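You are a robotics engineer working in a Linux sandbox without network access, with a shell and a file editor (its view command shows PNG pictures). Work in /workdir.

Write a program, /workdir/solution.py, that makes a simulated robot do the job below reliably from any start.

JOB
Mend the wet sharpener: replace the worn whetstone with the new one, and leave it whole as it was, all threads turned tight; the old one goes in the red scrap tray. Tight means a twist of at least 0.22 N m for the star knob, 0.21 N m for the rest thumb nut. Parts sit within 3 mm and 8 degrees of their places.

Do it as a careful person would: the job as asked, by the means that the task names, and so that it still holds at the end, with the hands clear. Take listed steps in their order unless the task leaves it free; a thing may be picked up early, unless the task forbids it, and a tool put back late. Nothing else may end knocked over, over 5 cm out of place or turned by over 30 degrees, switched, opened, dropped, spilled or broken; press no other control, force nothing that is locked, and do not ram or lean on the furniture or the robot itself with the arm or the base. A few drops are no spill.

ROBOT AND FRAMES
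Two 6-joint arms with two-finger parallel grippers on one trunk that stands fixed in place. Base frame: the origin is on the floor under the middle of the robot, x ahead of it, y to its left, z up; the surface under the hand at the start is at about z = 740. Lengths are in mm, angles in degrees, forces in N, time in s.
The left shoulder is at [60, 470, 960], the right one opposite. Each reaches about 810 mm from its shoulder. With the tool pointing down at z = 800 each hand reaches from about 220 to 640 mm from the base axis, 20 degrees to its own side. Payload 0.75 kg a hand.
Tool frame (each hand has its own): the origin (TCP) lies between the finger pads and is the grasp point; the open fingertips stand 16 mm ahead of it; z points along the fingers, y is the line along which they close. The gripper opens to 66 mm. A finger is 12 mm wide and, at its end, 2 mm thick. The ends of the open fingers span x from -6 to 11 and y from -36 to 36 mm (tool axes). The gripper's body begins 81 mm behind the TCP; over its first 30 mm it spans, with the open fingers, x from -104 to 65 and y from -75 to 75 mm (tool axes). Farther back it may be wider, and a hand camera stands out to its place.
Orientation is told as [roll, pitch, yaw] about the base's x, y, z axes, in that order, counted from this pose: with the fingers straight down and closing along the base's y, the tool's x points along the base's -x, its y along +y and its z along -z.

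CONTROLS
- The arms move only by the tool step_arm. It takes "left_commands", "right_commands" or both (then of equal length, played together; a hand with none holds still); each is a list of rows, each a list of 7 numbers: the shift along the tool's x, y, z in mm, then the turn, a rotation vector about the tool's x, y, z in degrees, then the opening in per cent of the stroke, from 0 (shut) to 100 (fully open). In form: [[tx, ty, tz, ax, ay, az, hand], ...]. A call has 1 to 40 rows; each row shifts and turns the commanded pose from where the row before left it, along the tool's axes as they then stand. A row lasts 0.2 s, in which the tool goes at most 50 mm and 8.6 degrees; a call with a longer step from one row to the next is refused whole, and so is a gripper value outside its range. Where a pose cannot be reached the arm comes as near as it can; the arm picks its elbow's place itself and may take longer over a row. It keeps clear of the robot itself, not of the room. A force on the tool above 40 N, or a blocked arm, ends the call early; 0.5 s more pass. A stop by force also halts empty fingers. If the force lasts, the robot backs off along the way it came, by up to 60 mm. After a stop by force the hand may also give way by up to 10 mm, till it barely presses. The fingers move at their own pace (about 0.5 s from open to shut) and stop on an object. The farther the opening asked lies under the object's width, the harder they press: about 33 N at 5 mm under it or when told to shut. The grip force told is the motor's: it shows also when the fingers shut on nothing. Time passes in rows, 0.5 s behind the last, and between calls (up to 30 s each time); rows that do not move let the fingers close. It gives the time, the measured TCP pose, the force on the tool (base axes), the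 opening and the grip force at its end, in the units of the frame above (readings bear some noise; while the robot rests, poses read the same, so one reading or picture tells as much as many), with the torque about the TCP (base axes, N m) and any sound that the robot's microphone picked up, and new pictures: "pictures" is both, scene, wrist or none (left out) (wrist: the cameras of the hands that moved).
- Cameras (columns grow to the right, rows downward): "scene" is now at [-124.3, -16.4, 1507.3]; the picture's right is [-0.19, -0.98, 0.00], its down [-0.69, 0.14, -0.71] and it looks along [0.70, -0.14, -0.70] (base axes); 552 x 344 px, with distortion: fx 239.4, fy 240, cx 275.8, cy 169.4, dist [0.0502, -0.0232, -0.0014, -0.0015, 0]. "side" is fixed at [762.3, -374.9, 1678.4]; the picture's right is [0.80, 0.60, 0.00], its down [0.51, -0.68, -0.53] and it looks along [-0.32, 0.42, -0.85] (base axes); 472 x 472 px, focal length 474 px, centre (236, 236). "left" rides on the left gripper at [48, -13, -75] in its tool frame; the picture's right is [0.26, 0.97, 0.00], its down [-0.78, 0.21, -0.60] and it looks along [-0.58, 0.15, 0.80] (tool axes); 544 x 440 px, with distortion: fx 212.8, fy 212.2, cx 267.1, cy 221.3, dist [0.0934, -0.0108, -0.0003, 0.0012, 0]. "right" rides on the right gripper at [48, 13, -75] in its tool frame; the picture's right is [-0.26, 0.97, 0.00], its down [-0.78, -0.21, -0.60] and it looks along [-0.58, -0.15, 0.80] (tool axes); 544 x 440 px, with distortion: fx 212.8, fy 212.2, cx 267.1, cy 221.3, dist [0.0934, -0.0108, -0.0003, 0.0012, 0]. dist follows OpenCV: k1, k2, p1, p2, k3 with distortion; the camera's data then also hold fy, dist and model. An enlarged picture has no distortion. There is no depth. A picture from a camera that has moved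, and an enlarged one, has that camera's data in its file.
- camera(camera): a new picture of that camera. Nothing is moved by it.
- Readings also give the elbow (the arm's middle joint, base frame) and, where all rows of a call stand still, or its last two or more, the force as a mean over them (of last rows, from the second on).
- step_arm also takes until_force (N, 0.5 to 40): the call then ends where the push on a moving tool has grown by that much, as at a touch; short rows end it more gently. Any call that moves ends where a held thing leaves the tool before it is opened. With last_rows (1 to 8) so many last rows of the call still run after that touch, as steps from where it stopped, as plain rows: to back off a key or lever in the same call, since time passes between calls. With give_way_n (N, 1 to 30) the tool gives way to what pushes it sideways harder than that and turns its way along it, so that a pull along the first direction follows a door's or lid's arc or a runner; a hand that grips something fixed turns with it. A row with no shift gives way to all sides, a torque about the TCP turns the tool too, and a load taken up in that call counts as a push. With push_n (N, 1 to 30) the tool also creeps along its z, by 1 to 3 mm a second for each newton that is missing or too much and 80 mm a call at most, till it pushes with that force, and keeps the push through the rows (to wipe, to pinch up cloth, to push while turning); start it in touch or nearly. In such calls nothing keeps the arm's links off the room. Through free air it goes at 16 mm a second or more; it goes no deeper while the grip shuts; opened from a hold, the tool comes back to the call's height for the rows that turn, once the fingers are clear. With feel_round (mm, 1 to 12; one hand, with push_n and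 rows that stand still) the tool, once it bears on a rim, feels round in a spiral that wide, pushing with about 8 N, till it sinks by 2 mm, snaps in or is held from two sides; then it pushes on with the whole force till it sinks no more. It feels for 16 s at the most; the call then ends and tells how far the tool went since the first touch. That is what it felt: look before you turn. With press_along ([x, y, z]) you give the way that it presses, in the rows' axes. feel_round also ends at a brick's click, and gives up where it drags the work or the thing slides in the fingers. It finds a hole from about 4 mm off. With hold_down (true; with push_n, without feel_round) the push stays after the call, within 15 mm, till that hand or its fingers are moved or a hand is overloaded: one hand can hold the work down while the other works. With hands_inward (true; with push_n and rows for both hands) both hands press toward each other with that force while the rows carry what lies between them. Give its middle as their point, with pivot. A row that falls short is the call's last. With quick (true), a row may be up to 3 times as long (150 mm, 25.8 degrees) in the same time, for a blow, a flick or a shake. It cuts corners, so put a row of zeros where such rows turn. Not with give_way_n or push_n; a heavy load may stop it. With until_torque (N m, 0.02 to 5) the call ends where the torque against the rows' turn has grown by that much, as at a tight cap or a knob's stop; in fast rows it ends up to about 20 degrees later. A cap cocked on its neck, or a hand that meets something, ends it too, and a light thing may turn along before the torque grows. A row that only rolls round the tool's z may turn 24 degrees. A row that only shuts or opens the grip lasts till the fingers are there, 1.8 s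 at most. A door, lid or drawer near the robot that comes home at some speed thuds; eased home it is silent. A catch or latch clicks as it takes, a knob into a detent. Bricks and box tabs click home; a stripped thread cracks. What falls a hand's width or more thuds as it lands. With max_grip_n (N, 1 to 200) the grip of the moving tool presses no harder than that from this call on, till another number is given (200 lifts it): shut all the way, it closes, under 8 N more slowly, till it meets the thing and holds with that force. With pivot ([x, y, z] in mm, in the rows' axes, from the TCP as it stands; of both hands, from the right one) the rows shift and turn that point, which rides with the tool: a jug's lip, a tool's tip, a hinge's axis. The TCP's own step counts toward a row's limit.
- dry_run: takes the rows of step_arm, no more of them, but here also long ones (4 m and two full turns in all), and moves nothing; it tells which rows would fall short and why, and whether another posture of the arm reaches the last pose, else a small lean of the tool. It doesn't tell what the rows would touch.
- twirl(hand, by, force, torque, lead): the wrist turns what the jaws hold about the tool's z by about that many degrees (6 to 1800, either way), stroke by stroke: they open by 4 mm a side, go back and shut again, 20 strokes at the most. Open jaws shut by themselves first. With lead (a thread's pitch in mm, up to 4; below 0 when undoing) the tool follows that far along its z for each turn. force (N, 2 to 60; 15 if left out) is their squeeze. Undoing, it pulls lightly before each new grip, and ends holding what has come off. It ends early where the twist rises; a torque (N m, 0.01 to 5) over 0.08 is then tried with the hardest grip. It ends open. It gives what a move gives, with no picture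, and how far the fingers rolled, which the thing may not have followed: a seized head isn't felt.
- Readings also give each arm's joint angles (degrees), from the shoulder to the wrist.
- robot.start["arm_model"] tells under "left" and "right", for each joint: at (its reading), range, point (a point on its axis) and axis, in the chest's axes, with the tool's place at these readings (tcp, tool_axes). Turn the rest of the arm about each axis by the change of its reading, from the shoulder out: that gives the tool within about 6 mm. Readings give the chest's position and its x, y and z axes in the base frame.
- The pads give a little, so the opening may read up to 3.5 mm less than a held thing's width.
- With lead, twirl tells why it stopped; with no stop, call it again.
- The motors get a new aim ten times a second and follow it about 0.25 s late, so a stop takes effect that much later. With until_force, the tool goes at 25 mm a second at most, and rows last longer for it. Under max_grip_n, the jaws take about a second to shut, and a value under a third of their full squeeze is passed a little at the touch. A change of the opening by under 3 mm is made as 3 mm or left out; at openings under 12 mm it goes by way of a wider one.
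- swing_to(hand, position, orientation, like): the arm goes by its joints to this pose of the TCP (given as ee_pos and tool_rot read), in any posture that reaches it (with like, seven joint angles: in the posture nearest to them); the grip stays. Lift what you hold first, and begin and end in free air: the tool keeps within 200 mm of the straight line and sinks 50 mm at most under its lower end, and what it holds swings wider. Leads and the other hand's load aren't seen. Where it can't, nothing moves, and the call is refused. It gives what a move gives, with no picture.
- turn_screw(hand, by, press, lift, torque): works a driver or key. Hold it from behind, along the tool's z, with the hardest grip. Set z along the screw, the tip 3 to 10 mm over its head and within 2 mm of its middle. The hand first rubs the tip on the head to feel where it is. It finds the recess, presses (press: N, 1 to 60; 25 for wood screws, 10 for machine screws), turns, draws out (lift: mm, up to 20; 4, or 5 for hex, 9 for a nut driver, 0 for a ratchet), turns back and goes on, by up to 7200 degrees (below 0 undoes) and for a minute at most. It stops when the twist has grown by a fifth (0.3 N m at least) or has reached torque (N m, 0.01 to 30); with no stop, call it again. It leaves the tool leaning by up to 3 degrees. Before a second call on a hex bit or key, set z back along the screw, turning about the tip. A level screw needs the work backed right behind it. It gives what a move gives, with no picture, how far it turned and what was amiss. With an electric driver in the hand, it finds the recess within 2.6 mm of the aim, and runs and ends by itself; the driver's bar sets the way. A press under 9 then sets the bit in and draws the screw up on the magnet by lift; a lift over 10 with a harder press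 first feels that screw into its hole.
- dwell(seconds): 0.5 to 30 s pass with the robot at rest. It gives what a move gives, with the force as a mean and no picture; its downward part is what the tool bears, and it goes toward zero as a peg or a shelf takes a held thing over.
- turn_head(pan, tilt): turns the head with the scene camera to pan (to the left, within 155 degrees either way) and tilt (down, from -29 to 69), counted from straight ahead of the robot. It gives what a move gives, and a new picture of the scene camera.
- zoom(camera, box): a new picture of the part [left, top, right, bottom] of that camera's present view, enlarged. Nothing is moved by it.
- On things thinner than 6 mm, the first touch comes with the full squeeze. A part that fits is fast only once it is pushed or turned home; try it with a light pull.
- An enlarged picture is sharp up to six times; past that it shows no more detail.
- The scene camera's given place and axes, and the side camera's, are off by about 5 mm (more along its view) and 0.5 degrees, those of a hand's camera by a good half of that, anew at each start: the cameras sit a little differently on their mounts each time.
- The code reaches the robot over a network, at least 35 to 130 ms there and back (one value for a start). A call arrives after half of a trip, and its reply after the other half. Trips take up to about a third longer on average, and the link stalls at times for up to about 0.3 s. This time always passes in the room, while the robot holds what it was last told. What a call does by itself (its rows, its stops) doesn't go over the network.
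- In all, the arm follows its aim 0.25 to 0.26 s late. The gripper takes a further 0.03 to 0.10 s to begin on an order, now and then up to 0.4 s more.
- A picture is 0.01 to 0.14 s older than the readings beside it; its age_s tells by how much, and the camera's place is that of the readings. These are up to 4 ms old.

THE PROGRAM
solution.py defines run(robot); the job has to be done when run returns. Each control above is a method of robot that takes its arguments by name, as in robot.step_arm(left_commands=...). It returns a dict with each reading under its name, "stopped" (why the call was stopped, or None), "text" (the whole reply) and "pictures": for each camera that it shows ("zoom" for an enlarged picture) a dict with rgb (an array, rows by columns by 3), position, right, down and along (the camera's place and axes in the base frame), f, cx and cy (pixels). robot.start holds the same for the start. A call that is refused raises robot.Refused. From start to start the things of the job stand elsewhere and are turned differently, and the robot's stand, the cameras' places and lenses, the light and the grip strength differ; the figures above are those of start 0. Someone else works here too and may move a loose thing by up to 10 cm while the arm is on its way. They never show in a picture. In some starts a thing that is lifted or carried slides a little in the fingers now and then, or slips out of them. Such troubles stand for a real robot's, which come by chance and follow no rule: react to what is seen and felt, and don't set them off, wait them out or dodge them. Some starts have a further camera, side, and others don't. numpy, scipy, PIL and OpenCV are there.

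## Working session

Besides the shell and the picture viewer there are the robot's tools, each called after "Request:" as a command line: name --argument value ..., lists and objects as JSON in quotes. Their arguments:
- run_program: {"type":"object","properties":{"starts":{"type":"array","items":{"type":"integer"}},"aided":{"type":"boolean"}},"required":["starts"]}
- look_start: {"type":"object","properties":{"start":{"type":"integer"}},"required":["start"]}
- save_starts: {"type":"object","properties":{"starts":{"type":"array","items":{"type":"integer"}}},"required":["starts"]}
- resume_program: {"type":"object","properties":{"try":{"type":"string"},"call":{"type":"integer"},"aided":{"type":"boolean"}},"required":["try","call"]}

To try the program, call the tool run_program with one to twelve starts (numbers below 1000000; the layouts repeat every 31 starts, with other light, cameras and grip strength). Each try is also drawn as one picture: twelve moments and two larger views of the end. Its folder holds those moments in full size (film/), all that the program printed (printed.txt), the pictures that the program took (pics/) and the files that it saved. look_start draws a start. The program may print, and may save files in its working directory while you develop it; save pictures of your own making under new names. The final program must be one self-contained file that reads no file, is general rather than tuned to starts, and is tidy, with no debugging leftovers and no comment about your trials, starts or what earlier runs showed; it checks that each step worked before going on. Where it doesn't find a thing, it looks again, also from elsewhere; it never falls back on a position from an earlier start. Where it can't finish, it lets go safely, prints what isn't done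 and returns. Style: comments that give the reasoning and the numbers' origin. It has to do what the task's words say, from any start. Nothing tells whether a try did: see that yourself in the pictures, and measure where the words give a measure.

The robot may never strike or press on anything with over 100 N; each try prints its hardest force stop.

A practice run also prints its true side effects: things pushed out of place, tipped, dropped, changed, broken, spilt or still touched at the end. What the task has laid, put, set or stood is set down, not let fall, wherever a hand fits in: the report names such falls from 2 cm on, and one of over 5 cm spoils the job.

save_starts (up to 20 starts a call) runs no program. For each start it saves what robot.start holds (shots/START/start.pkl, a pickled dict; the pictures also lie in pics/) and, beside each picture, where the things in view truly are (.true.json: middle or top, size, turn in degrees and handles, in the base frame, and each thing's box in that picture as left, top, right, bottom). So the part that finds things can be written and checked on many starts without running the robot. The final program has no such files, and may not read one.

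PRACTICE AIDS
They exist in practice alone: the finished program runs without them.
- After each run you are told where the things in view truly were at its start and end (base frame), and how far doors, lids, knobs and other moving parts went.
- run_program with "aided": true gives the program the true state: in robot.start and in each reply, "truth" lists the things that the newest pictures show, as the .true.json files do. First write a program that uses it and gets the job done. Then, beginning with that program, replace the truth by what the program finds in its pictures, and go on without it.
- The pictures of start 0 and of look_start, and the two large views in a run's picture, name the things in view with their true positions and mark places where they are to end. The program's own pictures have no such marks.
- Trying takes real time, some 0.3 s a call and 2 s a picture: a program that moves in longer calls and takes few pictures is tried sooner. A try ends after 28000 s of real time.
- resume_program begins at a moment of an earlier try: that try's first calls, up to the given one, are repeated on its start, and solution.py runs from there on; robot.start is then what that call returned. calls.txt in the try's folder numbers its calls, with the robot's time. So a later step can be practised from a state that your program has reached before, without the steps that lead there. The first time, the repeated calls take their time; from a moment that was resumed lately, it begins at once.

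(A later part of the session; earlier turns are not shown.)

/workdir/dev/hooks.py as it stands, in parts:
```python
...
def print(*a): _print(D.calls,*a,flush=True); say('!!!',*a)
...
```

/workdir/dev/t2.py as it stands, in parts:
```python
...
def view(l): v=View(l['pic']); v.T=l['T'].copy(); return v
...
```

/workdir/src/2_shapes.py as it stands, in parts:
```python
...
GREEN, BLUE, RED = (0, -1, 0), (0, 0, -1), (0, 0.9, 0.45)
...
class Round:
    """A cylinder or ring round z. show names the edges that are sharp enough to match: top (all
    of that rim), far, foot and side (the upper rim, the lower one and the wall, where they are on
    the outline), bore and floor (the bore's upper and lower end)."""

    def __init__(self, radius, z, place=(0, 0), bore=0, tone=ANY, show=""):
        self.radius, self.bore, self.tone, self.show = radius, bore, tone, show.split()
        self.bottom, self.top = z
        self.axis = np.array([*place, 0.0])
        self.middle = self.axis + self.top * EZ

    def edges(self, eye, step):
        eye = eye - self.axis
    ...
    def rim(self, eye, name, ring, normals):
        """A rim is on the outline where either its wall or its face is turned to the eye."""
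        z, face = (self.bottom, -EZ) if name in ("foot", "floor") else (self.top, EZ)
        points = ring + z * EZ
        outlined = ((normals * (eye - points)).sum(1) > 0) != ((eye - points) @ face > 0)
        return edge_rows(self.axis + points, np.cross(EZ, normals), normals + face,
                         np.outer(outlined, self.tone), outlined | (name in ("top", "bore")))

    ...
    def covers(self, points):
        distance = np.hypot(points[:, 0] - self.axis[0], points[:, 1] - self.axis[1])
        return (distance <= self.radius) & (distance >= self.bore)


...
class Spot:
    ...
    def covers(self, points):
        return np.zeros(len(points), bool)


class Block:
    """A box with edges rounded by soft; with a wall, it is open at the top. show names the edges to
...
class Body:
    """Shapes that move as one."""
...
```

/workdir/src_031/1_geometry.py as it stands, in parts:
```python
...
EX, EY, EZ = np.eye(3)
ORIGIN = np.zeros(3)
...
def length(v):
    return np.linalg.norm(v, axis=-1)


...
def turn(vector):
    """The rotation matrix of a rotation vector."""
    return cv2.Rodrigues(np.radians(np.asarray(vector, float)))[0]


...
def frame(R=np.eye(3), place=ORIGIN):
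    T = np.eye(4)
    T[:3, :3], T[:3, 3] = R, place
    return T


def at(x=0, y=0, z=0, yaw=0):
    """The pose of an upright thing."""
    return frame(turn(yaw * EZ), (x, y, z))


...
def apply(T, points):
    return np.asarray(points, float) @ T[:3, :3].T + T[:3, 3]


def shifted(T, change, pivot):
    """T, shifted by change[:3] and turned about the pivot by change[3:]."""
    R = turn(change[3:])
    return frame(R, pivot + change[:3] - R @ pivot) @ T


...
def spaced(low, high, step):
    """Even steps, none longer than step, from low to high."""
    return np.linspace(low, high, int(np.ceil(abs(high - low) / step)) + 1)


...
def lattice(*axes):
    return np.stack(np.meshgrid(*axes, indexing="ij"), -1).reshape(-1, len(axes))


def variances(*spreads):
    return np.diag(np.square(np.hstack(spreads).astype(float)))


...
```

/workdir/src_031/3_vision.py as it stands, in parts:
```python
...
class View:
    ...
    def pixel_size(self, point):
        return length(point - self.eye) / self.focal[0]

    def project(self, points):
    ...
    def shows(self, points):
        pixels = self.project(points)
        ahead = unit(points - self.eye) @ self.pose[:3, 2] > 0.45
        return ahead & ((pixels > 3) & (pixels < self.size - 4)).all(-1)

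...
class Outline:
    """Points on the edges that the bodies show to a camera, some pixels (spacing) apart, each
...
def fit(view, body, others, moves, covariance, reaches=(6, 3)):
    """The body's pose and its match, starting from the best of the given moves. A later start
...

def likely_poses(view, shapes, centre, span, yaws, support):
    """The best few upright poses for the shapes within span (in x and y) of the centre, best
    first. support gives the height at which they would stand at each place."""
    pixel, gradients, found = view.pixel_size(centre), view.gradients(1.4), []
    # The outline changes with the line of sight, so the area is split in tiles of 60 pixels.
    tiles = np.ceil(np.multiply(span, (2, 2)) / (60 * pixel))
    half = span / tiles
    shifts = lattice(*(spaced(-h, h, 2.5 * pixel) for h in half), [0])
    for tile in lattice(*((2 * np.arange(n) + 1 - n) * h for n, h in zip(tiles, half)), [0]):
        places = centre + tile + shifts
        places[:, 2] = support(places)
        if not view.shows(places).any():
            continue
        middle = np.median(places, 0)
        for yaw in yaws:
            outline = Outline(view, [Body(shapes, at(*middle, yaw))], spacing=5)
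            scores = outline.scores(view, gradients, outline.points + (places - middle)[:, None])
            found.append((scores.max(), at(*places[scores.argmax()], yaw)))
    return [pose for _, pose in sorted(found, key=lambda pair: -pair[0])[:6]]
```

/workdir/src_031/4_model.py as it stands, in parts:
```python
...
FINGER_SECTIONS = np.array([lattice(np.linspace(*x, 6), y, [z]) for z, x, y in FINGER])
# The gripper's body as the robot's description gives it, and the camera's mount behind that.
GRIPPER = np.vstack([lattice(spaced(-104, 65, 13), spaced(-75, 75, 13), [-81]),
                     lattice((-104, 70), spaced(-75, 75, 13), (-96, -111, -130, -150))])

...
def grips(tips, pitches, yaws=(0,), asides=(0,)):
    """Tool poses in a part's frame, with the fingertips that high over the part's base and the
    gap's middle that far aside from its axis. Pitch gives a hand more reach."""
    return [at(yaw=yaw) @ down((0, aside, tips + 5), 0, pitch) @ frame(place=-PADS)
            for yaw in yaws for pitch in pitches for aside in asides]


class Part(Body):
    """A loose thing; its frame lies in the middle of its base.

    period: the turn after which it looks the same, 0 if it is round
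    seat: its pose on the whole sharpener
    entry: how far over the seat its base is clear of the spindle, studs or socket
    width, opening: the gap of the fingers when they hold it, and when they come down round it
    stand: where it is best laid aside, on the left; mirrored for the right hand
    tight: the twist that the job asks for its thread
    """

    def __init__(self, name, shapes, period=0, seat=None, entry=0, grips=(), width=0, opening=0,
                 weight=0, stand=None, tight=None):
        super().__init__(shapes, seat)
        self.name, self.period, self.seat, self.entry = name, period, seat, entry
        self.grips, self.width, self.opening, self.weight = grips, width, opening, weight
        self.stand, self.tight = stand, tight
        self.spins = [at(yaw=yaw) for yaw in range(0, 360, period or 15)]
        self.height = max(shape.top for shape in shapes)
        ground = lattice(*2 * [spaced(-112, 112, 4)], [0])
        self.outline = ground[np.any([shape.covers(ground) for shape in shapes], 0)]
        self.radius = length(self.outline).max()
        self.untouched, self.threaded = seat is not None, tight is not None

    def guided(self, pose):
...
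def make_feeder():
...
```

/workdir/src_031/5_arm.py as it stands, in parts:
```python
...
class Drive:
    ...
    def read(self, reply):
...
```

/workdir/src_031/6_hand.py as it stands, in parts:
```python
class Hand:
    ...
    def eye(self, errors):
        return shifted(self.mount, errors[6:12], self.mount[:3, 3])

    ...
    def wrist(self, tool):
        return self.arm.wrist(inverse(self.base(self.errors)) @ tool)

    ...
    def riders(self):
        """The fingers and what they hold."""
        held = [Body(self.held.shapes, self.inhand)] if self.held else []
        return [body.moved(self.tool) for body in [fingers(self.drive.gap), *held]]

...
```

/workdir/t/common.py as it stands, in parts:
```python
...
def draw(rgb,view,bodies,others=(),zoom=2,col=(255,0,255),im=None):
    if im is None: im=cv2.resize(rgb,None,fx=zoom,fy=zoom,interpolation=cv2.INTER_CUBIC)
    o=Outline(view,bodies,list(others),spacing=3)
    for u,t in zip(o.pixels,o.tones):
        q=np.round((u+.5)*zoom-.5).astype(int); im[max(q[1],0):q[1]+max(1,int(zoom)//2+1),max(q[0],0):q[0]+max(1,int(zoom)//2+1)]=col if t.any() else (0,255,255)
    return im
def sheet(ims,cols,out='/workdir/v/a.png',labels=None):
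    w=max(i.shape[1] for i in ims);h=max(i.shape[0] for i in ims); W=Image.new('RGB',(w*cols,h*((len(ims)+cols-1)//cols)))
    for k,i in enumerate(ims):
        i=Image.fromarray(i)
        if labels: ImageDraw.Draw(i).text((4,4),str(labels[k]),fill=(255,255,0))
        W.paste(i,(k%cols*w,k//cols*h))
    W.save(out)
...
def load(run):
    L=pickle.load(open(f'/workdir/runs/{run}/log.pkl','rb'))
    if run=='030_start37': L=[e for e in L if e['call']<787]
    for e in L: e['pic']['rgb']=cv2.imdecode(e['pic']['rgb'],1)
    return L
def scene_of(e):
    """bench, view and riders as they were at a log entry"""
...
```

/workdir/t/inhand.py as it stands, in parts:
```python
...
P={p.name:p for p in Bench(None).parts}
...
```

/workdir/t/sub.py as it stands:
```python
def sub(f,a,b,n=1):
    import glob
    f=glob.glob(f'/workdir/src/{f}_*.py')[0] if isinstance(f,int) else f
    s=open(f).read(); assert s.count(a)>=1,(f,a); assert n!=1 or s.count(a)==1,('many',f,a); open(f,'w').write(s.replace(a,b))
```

View /workdir/v/a.png

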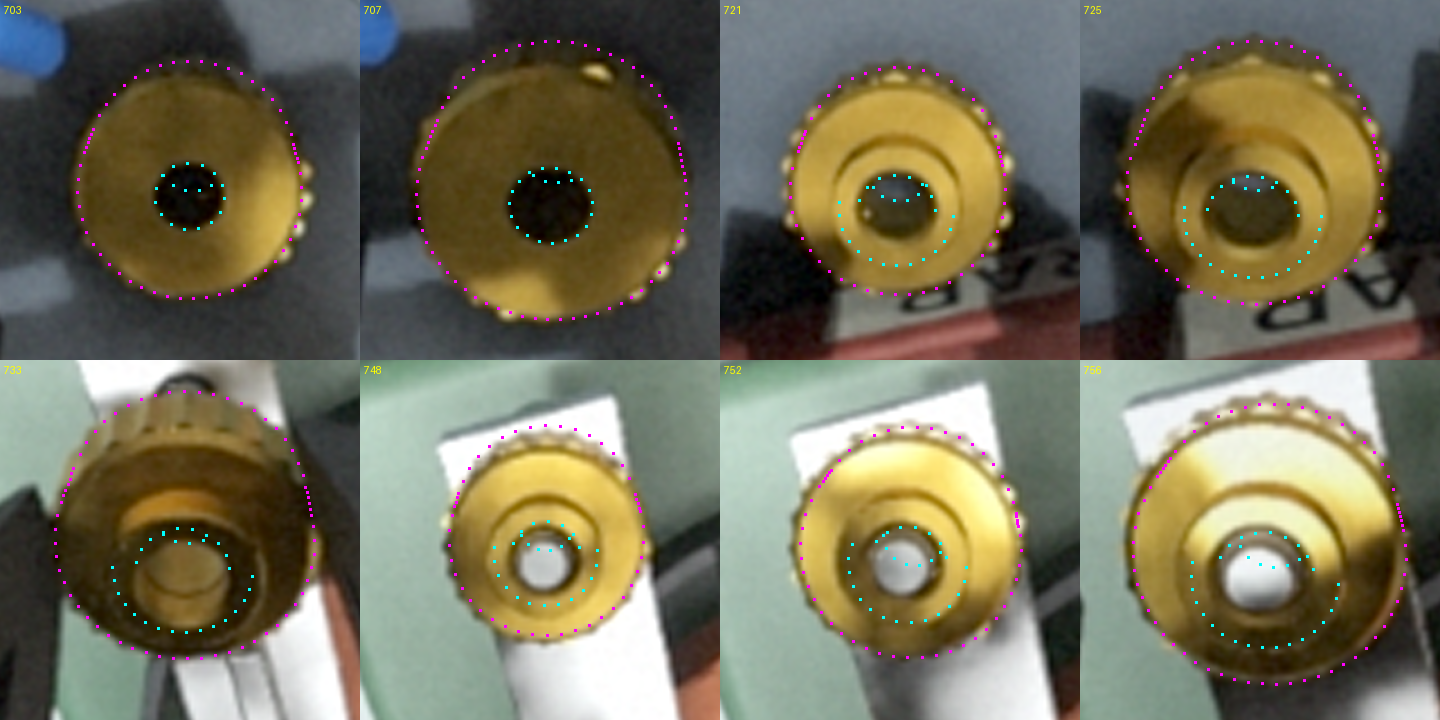

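```bash
cd /workdir && cat > /tmp/m2.py <<'E'
exec(open('/workdir/t/common.py').read())
ims=[];lab=[]
shapes=make_feeder().shapes[:2]+[Block((-69, -25), (-3.3, 3.3), (22.5, 29.1),soft=3.2,tone=BLUE,show="top foot"),Round(3.3,(13,24),(-66,0),tone=BLUE,show="side")]
for run,c in (('031_start63',721),('031_start63',718),('031_start63',703),('031_start63',14),('031_start63',17),('031_start64',59),('031_start64',23),('031_start59',1039)):
    L={e['call']:e for e in load(run)}
    e=L[min(L,key=lambda k:abs(k-c))]; b,v,P,riders=scene_of(e); pose=P['drip feeder'].pose
    pose,f=fit(v,Body(shapes[:2],pose),riders[:1],[np.eye(4)],variances(2,2,.3,.5,.5,1))
    ce=apply(pose,(-40,0,25)); u=v.project(ce).astype(int); r=int(55/v.pixel_size(ce)); Z=180/r; print(run,c,f.share,u,r)
    im=((e['pic']['rgb']/255.)**.7*255).astype(np.uint8); im=draw(im,v,[Body(shapes,pose)],zoom=Z); im=cv2.copyMakeBorder(im,400,400,400,400,0)
    x,y=(u*Z+400).astype(int)
    ims.append(np.ascontiguousarray(im[y-180:y+180,x-180:x+180])); lab.append(c)
sheet([i for i in ims if i.size],4,labels=lab)
E
python3 /tmp/m2.py
```

```text
031_start63 721 0.9545454545454546 [170  79] 106
031_start63 718 1.0 [235  89] 43
031_start63 703 1.0 [177 105] 105
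031_start63 14 0.8888888888888888 [296 257] 42
031_start63 17 0.94 [298 282] 39
031_start64 59 0.9875 [302 253] 54
031_start64 23 1.0 [302 261] 57
031_start59 1039 1.0 [292 221] 52
```

View /workdir/v/a.png

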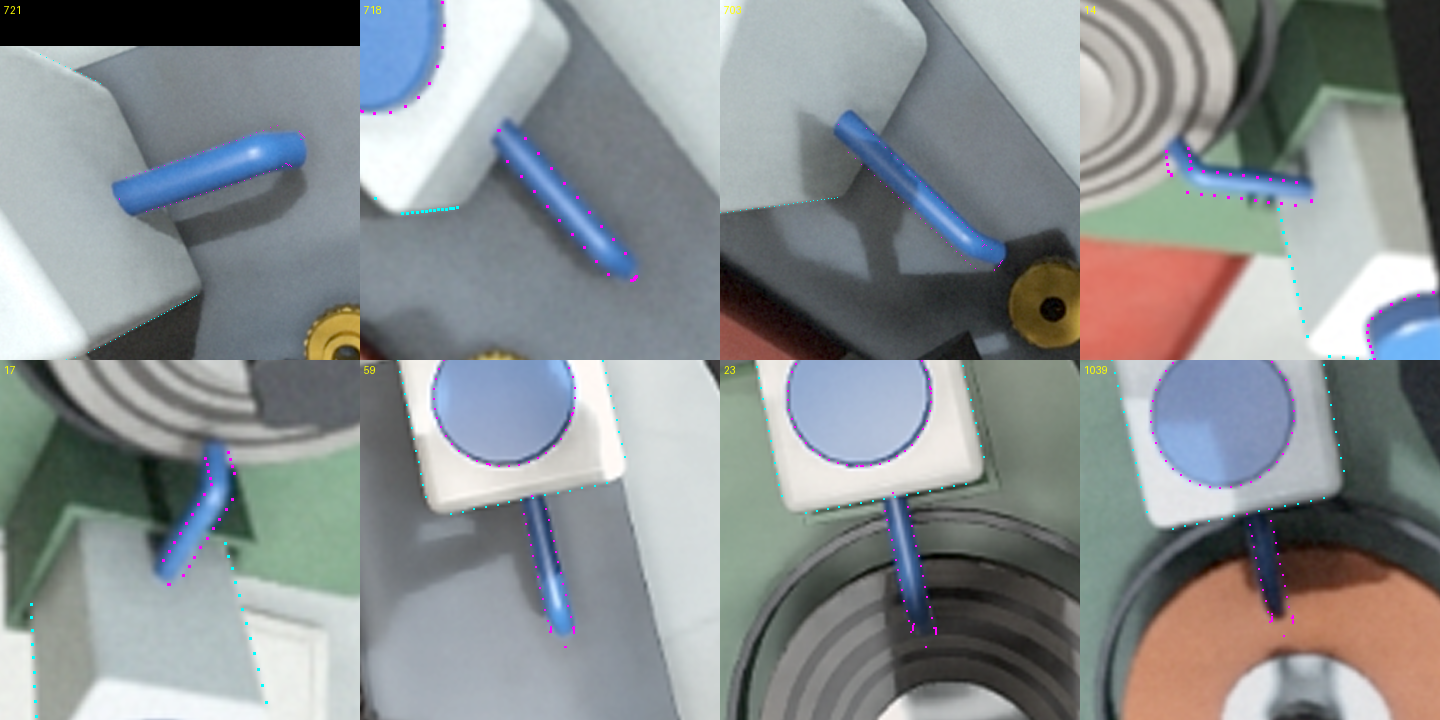

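```bash
cd /workdir && grep -h "UNSEEN" runs/031_start*/dbg.txt | grep -v "scrap tray" | cut -c1-120 | head -20; python3 - <<'E'
exec(open('t/sub.py').read())
# ---- shapes
sub(2,'''    """A cylinder or ring round z. show names the edges that are sharp enough to match: top (all
    of that rim), far, foot and side (the upper rim, the lower one and the wall, where they are on
    the outline), bore and floor (the bore's upper and lower end)."""
''','''    """A cylinder or ring round z. show names the edges that are sharp enough to match: the rims
    top, base, bore and floor (the bore's lower end), and far, foot and side, which are the top,
    the base and the wall only where they are on the outline."""
''')
sub(2,'''if name in ("foot", "floor") else (self.top, EZ)''','''if name in ("base", "foot", "floor") else (self.top, EZ)''')
sub(2,'''outlined | (name in ("top", "bore")))''','''outlined | (name not in ("far", "foot")))''')
# ---- vision
sub(3,'''def likely_poses(view, shapes, centre, span, yaws, support):
    """The best few upright poses for the shapes within span (in x and y) of the centre, best
    first. support gives the height at which they would stand at each place."""''','''def likely_poses(view, shapes, centre, span, turns, support):
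    """The best few poses for the shapes within span (in x and y) of the centre, best first. They
    lie as in one of the turns, at the height that support gives for that turn and the places."""''')
sub(3,'''        places = centre + tile + shifts
        places[:, 2] = support(places)
        if not view.shows(places).any():
            continue
        middle = np.median(places, 0)
        for yaw in yaws:
            outline = Outline(view, [Body(shapes, at(*middle, yaw))], spacing=5)
            scores = outline.scores(view, gradients, outline.points + (places - middle)[:, None])
            found.append((scores.max(), at(*places[scores.argmax()], yaw)))
''','''        places = centre + tile + shifts
        for turned in turns:
            places[:, 2] = support(turned, places)
            if not view.shows(places).any():
                break
            middle = np.median(places, 0)
            outline = Outline(view, [Body(shapes, at(*middle) @ turned)], spacing=5)
            scores = outline.scores(view, gradients, outline.points + (places - middle)[:, None])
            found.append((scores.max(), at(*places[scores.argmax()]) @ turned))
''')
# ---- model
sub(4,'''# The gripper's body as the robot's description gives it, and the camera's mount behind that.
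GRIPPER = np.vstack([lattice(spaced(-104, 65, 13), spaced(-75, 75, 13), [-81]),
                     lattice((-104, 70), spaced(-75, 75, 13), (-96, -111, -130, -150))])''',
'''# The gripper's body as the robot's description gives it, then the camera's mount and the wrist.
GRIPPER = np.vstack([lattice(spaced(-104, 65, 13), spaced(-75, 75, 13), [-81]),
                     lattice((-104, 70), spaced(-75, 75, 13), (-96, -111, -130, -150)),
                     lattice((-55, 0, 55), (-55, 0, 55), (-180, -210, -240))])''')
sub(4,'''class Part(Body):''','''def turning_grips(tips, flipped_tips):
    """Grips for a toppled part. The gripper's body clears the board while the hand leans by up to
    50 degrees to its camera's side, or 40 to the other: one grip gives a quarter turn."""
    return (grips(tips, (-90, -50, -40, 40, 50, 90), (0, 180))
            + grips(flipped_tips, (-140, -130, 130, 140, 180), (0, 180)))


ON_ITS_SIDE, UPSIDE_DOWN = -90 * EY, 180 * EY


class Part(Body):''')
sub(4,'''    tight: the twist that the job asks for its thread
    """

    def __init__(self, name, shapes, period=0, seat=None, entry=0, grips=(), width=0, opening=0,
                 weight=0, stand=None, tight=None):''','''    tight: the twist that the job asks for its thread
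    falls: the turns by which it may come to lie leaning or toppled after a fall
    turning: its grips for when it has toppled
    """

    def __init__(self, name, shapes, period=0, seat=None, entry=0, grips=(), width=0, opening=0,
                 weight=0, stand=None, tight=None, falls=(), turning=()):''')
sub(4,'''        self.stand, self.tight = stand, tight
''','''        self.stand, self.tight, self.turning = stand, tight, turning
''')
sub(4,'''        ground = lattice(*2 * [spaced(-112, 112, 4)], [0])
        self.outline = ground[np.any([shape.covers(ground) for shape in shapes], 0)]
        self.radius = length(self.outline).max()
        self.untouched, self.threaded = seat is not None, tight is not None
''','''        self.middle = self.height / 2 * EZ
        ground = lattice(*2 * [spaced(-111, 111, 2)], [0])
        self.points = np.vstack([ground[shape.covers(ground)] + z * EZ
                                 for shape in shapes for z in (shape.bottom, shape.top)])
        self.radius = length(self.points[:, :2]).max()
        self.lies = [self.lying(turn(fall)) for fall in (ORIGIN, *falls)]
        self.untouched, self.threaded = seat is not None, tight is not None

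    def lying(self, R):
        """The pose in which the part, so turned, lies on level ground round the origin."""
        return frame(R, (*-(R @ self.middle)[:2], -(self.points @ R[2]).min()))

    def nearest_lie(self, pose):
        """The way of lying that is nearest to the pose, and the pose turned exactly into it."""
        ups = np.array([[pose[:3, :3] @ (lie @ spin)[2, :3] for spin in self.spins]
                        for lie in self.lies])
        index, spin = np.unravel_index(ups[..., 2].argmax(), ups.shape[:2])
        change = np.r_[ORIGIN, np.degrees(np.cross(ups[index, spin], EZ))]
        for _ in range(2):
            pass
        return self.lies[index], shifted(pose, change, pose[:3, 3])
''')
E
grep -n "outline\b" src/[4-8]*.py | cut -c1-150
```

```text
  43   UNSEEN new stone 0.0 0 [ 84.82 275.6   12.  ] err [-0.2  0.6  0. ] yaw -0.0/0.0 tilt 0.0/0
  43   UNSEEN new stone 0.09 5 [ 31.22 332.47  12.09] err [-53.8  57.3   0.1] yaw 0.0/0.0 tilt 0.7/0 BAD
 583   UNSEEN right thumb nut 0.0 0 [ -90.46 -271.66    0.  ] err [-7.5 79.3  0. ] yaw -14.8/-37.0 tilt 0.0/0 BAD
 585   UNSEEN right thumb nut 0.11 4 [ -89.46 -271.34    0.02] err [-6.5 79.7  0. ] yaw -14.8/-37.0 tilt 0.0/0 BAD
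  43   UNSEEN new stone 0.0 0 [ 84.82 275.58  12.  ] err [-0.2  0.6  0. ] yaw -0.0/0.0 tilt 0.0/0
  43   UNSEEN new stone 0.2 15 [ 70.97 332.41  11.46] err [-14.4  57.   -0.6] yaw -0.0/0.0 tilt 2.9/0 BAD
 592   UNSEEN right thumb nut 0.0 0 [ -92.22 -272.19    0.  ] err [-10.2 -69.2   0. ] yaw 0.0/142.0 tilt 0.0/0 BAD
 594   UNSEEN right thumb nut 0.22 8 [ -86.43 -270.5     0.15] err [ -4.4 -67.5   0.1] yaw 0.0/142.0 tilt 0.2/0 BAD
  44   UNSEEN new stone 0.0 0 [ 84.86 275.41  12.  ] err [-0.1  0.4  0. ] yaw -0.0/0.0 tilt 0.0/0
  44   UNSEEN new stone 0.13 8 [ 35.23 329.05  11.48] err [-49.9  54.4  -0.5] yaw 0.0/0.0 tilt 1.8/0 BAD
  46   UNSEEN new stone 0.0 0 [ 85.09 275.49  12.  ] err [0.1 0.5 0. ] yaw -0.0/0.0 tilt 0.0/0
  46   UNSEEN new stone 0.17 8 [ 84.06 328.4   11.35] err [-1.2 53.4 -0.6] yaw 0.0/0.0 tilt 1.5/0 BAD
 716   UNSEEN left thumb nut 0.24 14 [ -82.19 -267.53  128.98] err [-45.   28.4 129. ] yaw 150.2/76.0 tilt 1.6/180 BAD
 718   UNSEEN left thumb nut 0.0 0 [ -89.59 -270.49    0.  ] err [-52.6  25.5   0. ] yaw 150.2/76.0 tilt 0.0/180 BAD
 416   UNSEEN worn stone 0.37 159 [ 0.87 -5.27 76.28] err [  5.7   3.6 -12.7] yaw 1.1/26.0 tilt 1.4/6 BAD
src/6_hand.py:208:            points = np.vstack([points, apply(self.inhand, self.held.outline)])
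src/7_bench.py:46:                outline, level = apply(pose, part.outline), pose[2, 3]
src/7_bench.py:47:                if margins.clearance(outline) >= 0 and (ground.under(outline) == level).mean() > 0.8:
src/7_bench.py:102:            pose[2, 3] = np.median(self.relief(part, 0).under(apply(pose, part.outline)))
```

```bash
cd /workdir && for f in $(grep -l "UNSEEN right thumb nut" runs/03*_start*/dbg.txt); do echo $f; n=$(grep -n "UNSEEN right thumb nut" $f | head -1 | cut -d: -f1); sed -n "$((n-4)),$((n+8))p" $f | cut -c1-150; done; grep "UNSEEN" runs/030_start*/dbg.txt | grep -v "scrap tray\|new stone 0.[012]" | cut -c1-150
```

```text
runs/030_start33/dbg.txt
 637   seen tool rest 0.93 198 [-46.77   0.38 112.5 ] err [0.3 0.4 0.2] yaw -0.2/0.0 tilt 0.6/0
 637 ===== 16 fit and tighten the right thumb nut t 1009.4 wall 1606 cpu 40
 639   travel [ -92. -272.   50.] tilt 0 yaw 60 miss [ 0.42 -1.05  0.39 -0.13  0.01  0.04] bias [ 0.13  0.   -0.01 -0.05  0.07 -0.12] play [-0.08  0.0
 640   look r 0.83 20 innov [ 0.21  0.59 -0.25  0.07  0.13  0.13] at [ -93. -273.   38.]
 640   UNSEEN right thumb nut 0.0 0 [ -99.1  -279.75    0.  ] err [-19.1 -34.8   0. ] yaw 15.0/1.0 tilt 0.0/0 BAD
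 642   look r 0.74 112 innov [-1.18  0.84  0.57 -0.2   0.14 -0.23] at [ -93. -273.  108.]
 642   UNSEEN right thumb nut 0.16 6 [ -89.78 -266.47    0.03] err [ -9.8 -21.5   0. ] yaw 15.0/1.0 tilt 0.0/0 BAD
 642   seen right thumb nut 1.0 36 [ -79.42 -245.     -1.28] err [ 0.7  0.1 -1.3] yaw -0.0/1.0 tilt 1.2/0
 644   travel [ -78. -244.   48.] tilt 0 yaw 45 miss [ 0.59 -0.25 -0.87 -0.11 -0.24  0.22] bias [ 0.15 -0.13  0.02  0.01  0.23  0.08] play [-0.1   0.0
 645   look r 0.75 24 innov [ 0.4   0.59 -0.08  0.02  0.12  0.09] at [ -81. -246.   37.]
 645   seen right thumb nut 0.9 44 [ -79.85 -245.04   -0.08] err [ 0.2 -0.1 -0.1] yaw -0.0/1.0 tilt 0.3/0
 646   settle 1 tol 1.5 [ 0.71  1.09 -5.33] -> [-0.58  1.29 -0.    0.23 -0.05  0.07]
 648   slide True 13:(-0.5,1.3,0.7) 4:(-0.4,0.7,-0.1) rot [ 0.16 -0.05 -0.26] F [-0.3, -0.5, 1.3]
runs/031_start53/dbg.txt
 580 ===== 16 fit and tighten the right thumb nut t 979.8 wall 1681 cpu 59
 581   travel [-154.  488.  287.] tilt 2 yaw 3 miss [ 1.1  -0.52 -1.02 -0.    0.3  -0.06] bias [-0.06 -0.21  0.28 -0.    0.21  0.04] play [ 0.06  0.  
 582   travel [ -89. -270.   49.] tilt 0 yaw 45 miss [-1.35  2.26  1.14  0.05 -0.02  0.01] bias [-0.06 -0.2   0.07  0.09  0.18  0.  ] play [ 0.08  0.0
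 583   look r 0.96 48 innov [-0.92  0.5   0.71 -0.23 -0.12  0.03] at [ -89. -274.   37.]
 583   UNSEEN right thumb nut 0.0 0 [ -90.46 -271.66    0.  ] err [-7.5 79.3  0. ] yaw -14.8/-37.0 tilt 0.0/0 BAD
 585   look r 0.83 103 innov [-0.29  0.14  0.54 -0.18  0.06 -0.02] at [ -88. -274.  107.]
 585   UNSEEN right thumb nut 0.11 4 [ -89.46 -271.34    0.02] err [-6.5 79.7  0. ] yaw -14.8/-37.0 tilt 0.0/0 BAD
 585   seen right thumb nut 1.0 36 [ -82.64 -350.2     1.05] err [0.3 0.6 1.1] yaw -0.0/-37.0 tilt 1.2/0
 586   travel [ -82. -348.   50.] tilt 0 yaw 60 miss [-0.41 -0.99 -0.7   0.08 -0.03  0.22] bias [-0.02 -0.07 -0.13  0.    0.47  0.29] play [ 0.09  0.1
 587   look r 0.85 35 innov [ 0.25 -1.49  0.63 -0.02 -0.18  0.59] at [ -83. -350.   39.]
 587   seen right thumb nut 0.88 42 [ -82.45 -350.69    0.18] err [0.6 0.3 0.2] yaw -0.0/-37.0 tilt 0.3/0
 588   settle 1 tol 1.5 [ 0.62 -0.75 -7.2 ] -> [ 0.11  0.82  0.35 -0.05  0.01 -0.2 ]
 590   slide True 13:(-0.1,0.0,-0.6) 4:(-0.3,0.5,-0.2) rot [-0.11  0.15  0.01] F [0.9, -0.4, 0.6]
runs/031_start56/dbg.txt
 589 ===== 16 fit and tighten the right thumb nut t 981.8 wall 1663 cpu 55
 590   travel [-157.  444.  289.] tilt 2 yaw 3 miss [-1.82  1.29 -0.41 -0.09  0.14 -0.18] bias [-0.11  0.1  -0.41 -0.04  0.38  0.02] play [ 0.08  0.13
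 591   travel [ -91. -270.   50.] tilt 0 yaw 60 miss [ 3.18  1.84  2.97  0.44 -0.19  0.29] bias [-0.03 -0.28  0.56 -0.05 -0.16  0.17] play [-0.05  0.0
 592   look r 0.64 9 innov [ 0.54  0.44 -0.23  0.05  0.02  0.09] at [ -95. -273.   35.]
 592   UNSEEN right thumb nut 0.0 0 [ -92.22 -272.19    0.  ] err [-10.2 -69.2   0. ] yaw 0.0/142.0 tilt 0.0/0 BAD
 594   look r 0.84 121 innov [-0.1   0.29  0.16 -0.15 -0.02 -0.06] at [ -95. -274.  105.]
 594   UNSEEN right thumb nut 0.22 8 [ -86.43 -270.5     0.15] err [ -4.4 -67.5   0.1] yaw 0.0/142.0 tilt 0.2/0 BAD
 594   seen right thumb nut 1.0 26 [ -82.12 -202.72   -0.75] err [ 0.1  0.3 -0.8] yaw -0.0/142.0 tilt 1.6/0
 595   travel [ -82. -203.   49.] tilt 12 yaw 60 miss [ 0.04  0.51  1.19  0.11 -0.05  0.06] bias [-0.04 -0.19  0.59 -0.04 -0.18 -0.05] play [-0.05  0.
 596   look r 0.73 70 innov [ 0.13  0.55 -0.16  0.05 -0.06 -0.03] at [ -82. -203.   36.]
 596   seen right thumb nut 0.94 46 [ -82.16 -203.31   -0.08] err [-0.1 -0.3 -0.1] yaw -0.0/142.0 tilt 0.5/0
 597   settle 1 tol 1.5 [-0.01 -0.48 -3.64] -> [ 0.16 -0.13  1.93  0.05 -0.01 -0.21]
 599   slide True 13:(-0.1,0.4,-0.5) 4:(-0.0,0.9,0.6) rot [0.21 0.1  0.12] F [0.0, 0.0, 1.4]
runs/030_start33/dbg.txt: 143   UNSEEN new stone 1.0 9 [ 82.61 276.22  12.01] err [-2.5  1.   0. ] yaw -0.0/0.0 tilt 1.5/0
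runs/030_start33/dbg.txt: 640   UNSEEN right thumb nut 0.0 0 [ -99.1  -279.75    0.  ] err [-19.1 -34.8   0. ] yaw 15.0/1.0 tilt 0.0/0 BAD
runs/030_start33/dbg.txt: 642   UNSEEN right thumb nut 0.16 6 [ -89.78 -266.47    0.03] err [ -9.8 -21.5   0. ] yaw 15.0/1.0 tilt 0.0/0 BAD
runs/030_start44/dbg.txt: 587   UNSEEN tool rest 0.19 44 [ -37.8  -279.78    0.23] err [ 22.2 -30.8   1. ] yaw 6.7/1.0 tilt 0.3/0 BAD
runs/030_start44/dbg.txt: 589   UNSEEN tool rest 0.32 55 [ -44.7  -274.14   -0.11] err [ 15.2 -25.1   0.6] yaw 0.6/1.0 tilt 0.3/0 BAD
runs/030_start47/dbg.txt: 699   UNSEEN left thumb nut 0.0 0 [-97.24 275.81   0.  ] err [-26.2  63.8   0. ] yaw -14.9/34.0 tilt 0.0/0 BAD
runs/030_start47/dbg.txt: 701   UNSEEN left thumb nut 0.16 6 [-94.54 271.37  -0.  ] err [-23.5  59.4  -0. ] yaw -14.9/34.0 tilt 0.1/0 BAD
runs/030_start51/dbg.txt:  45   UNSEEN new stone 1.0 11 [ 87.47 274.67  11.93] err [ 2.5 -0.3 -0.1] yaw -0.0/0.0 tilt 0.2/0
```

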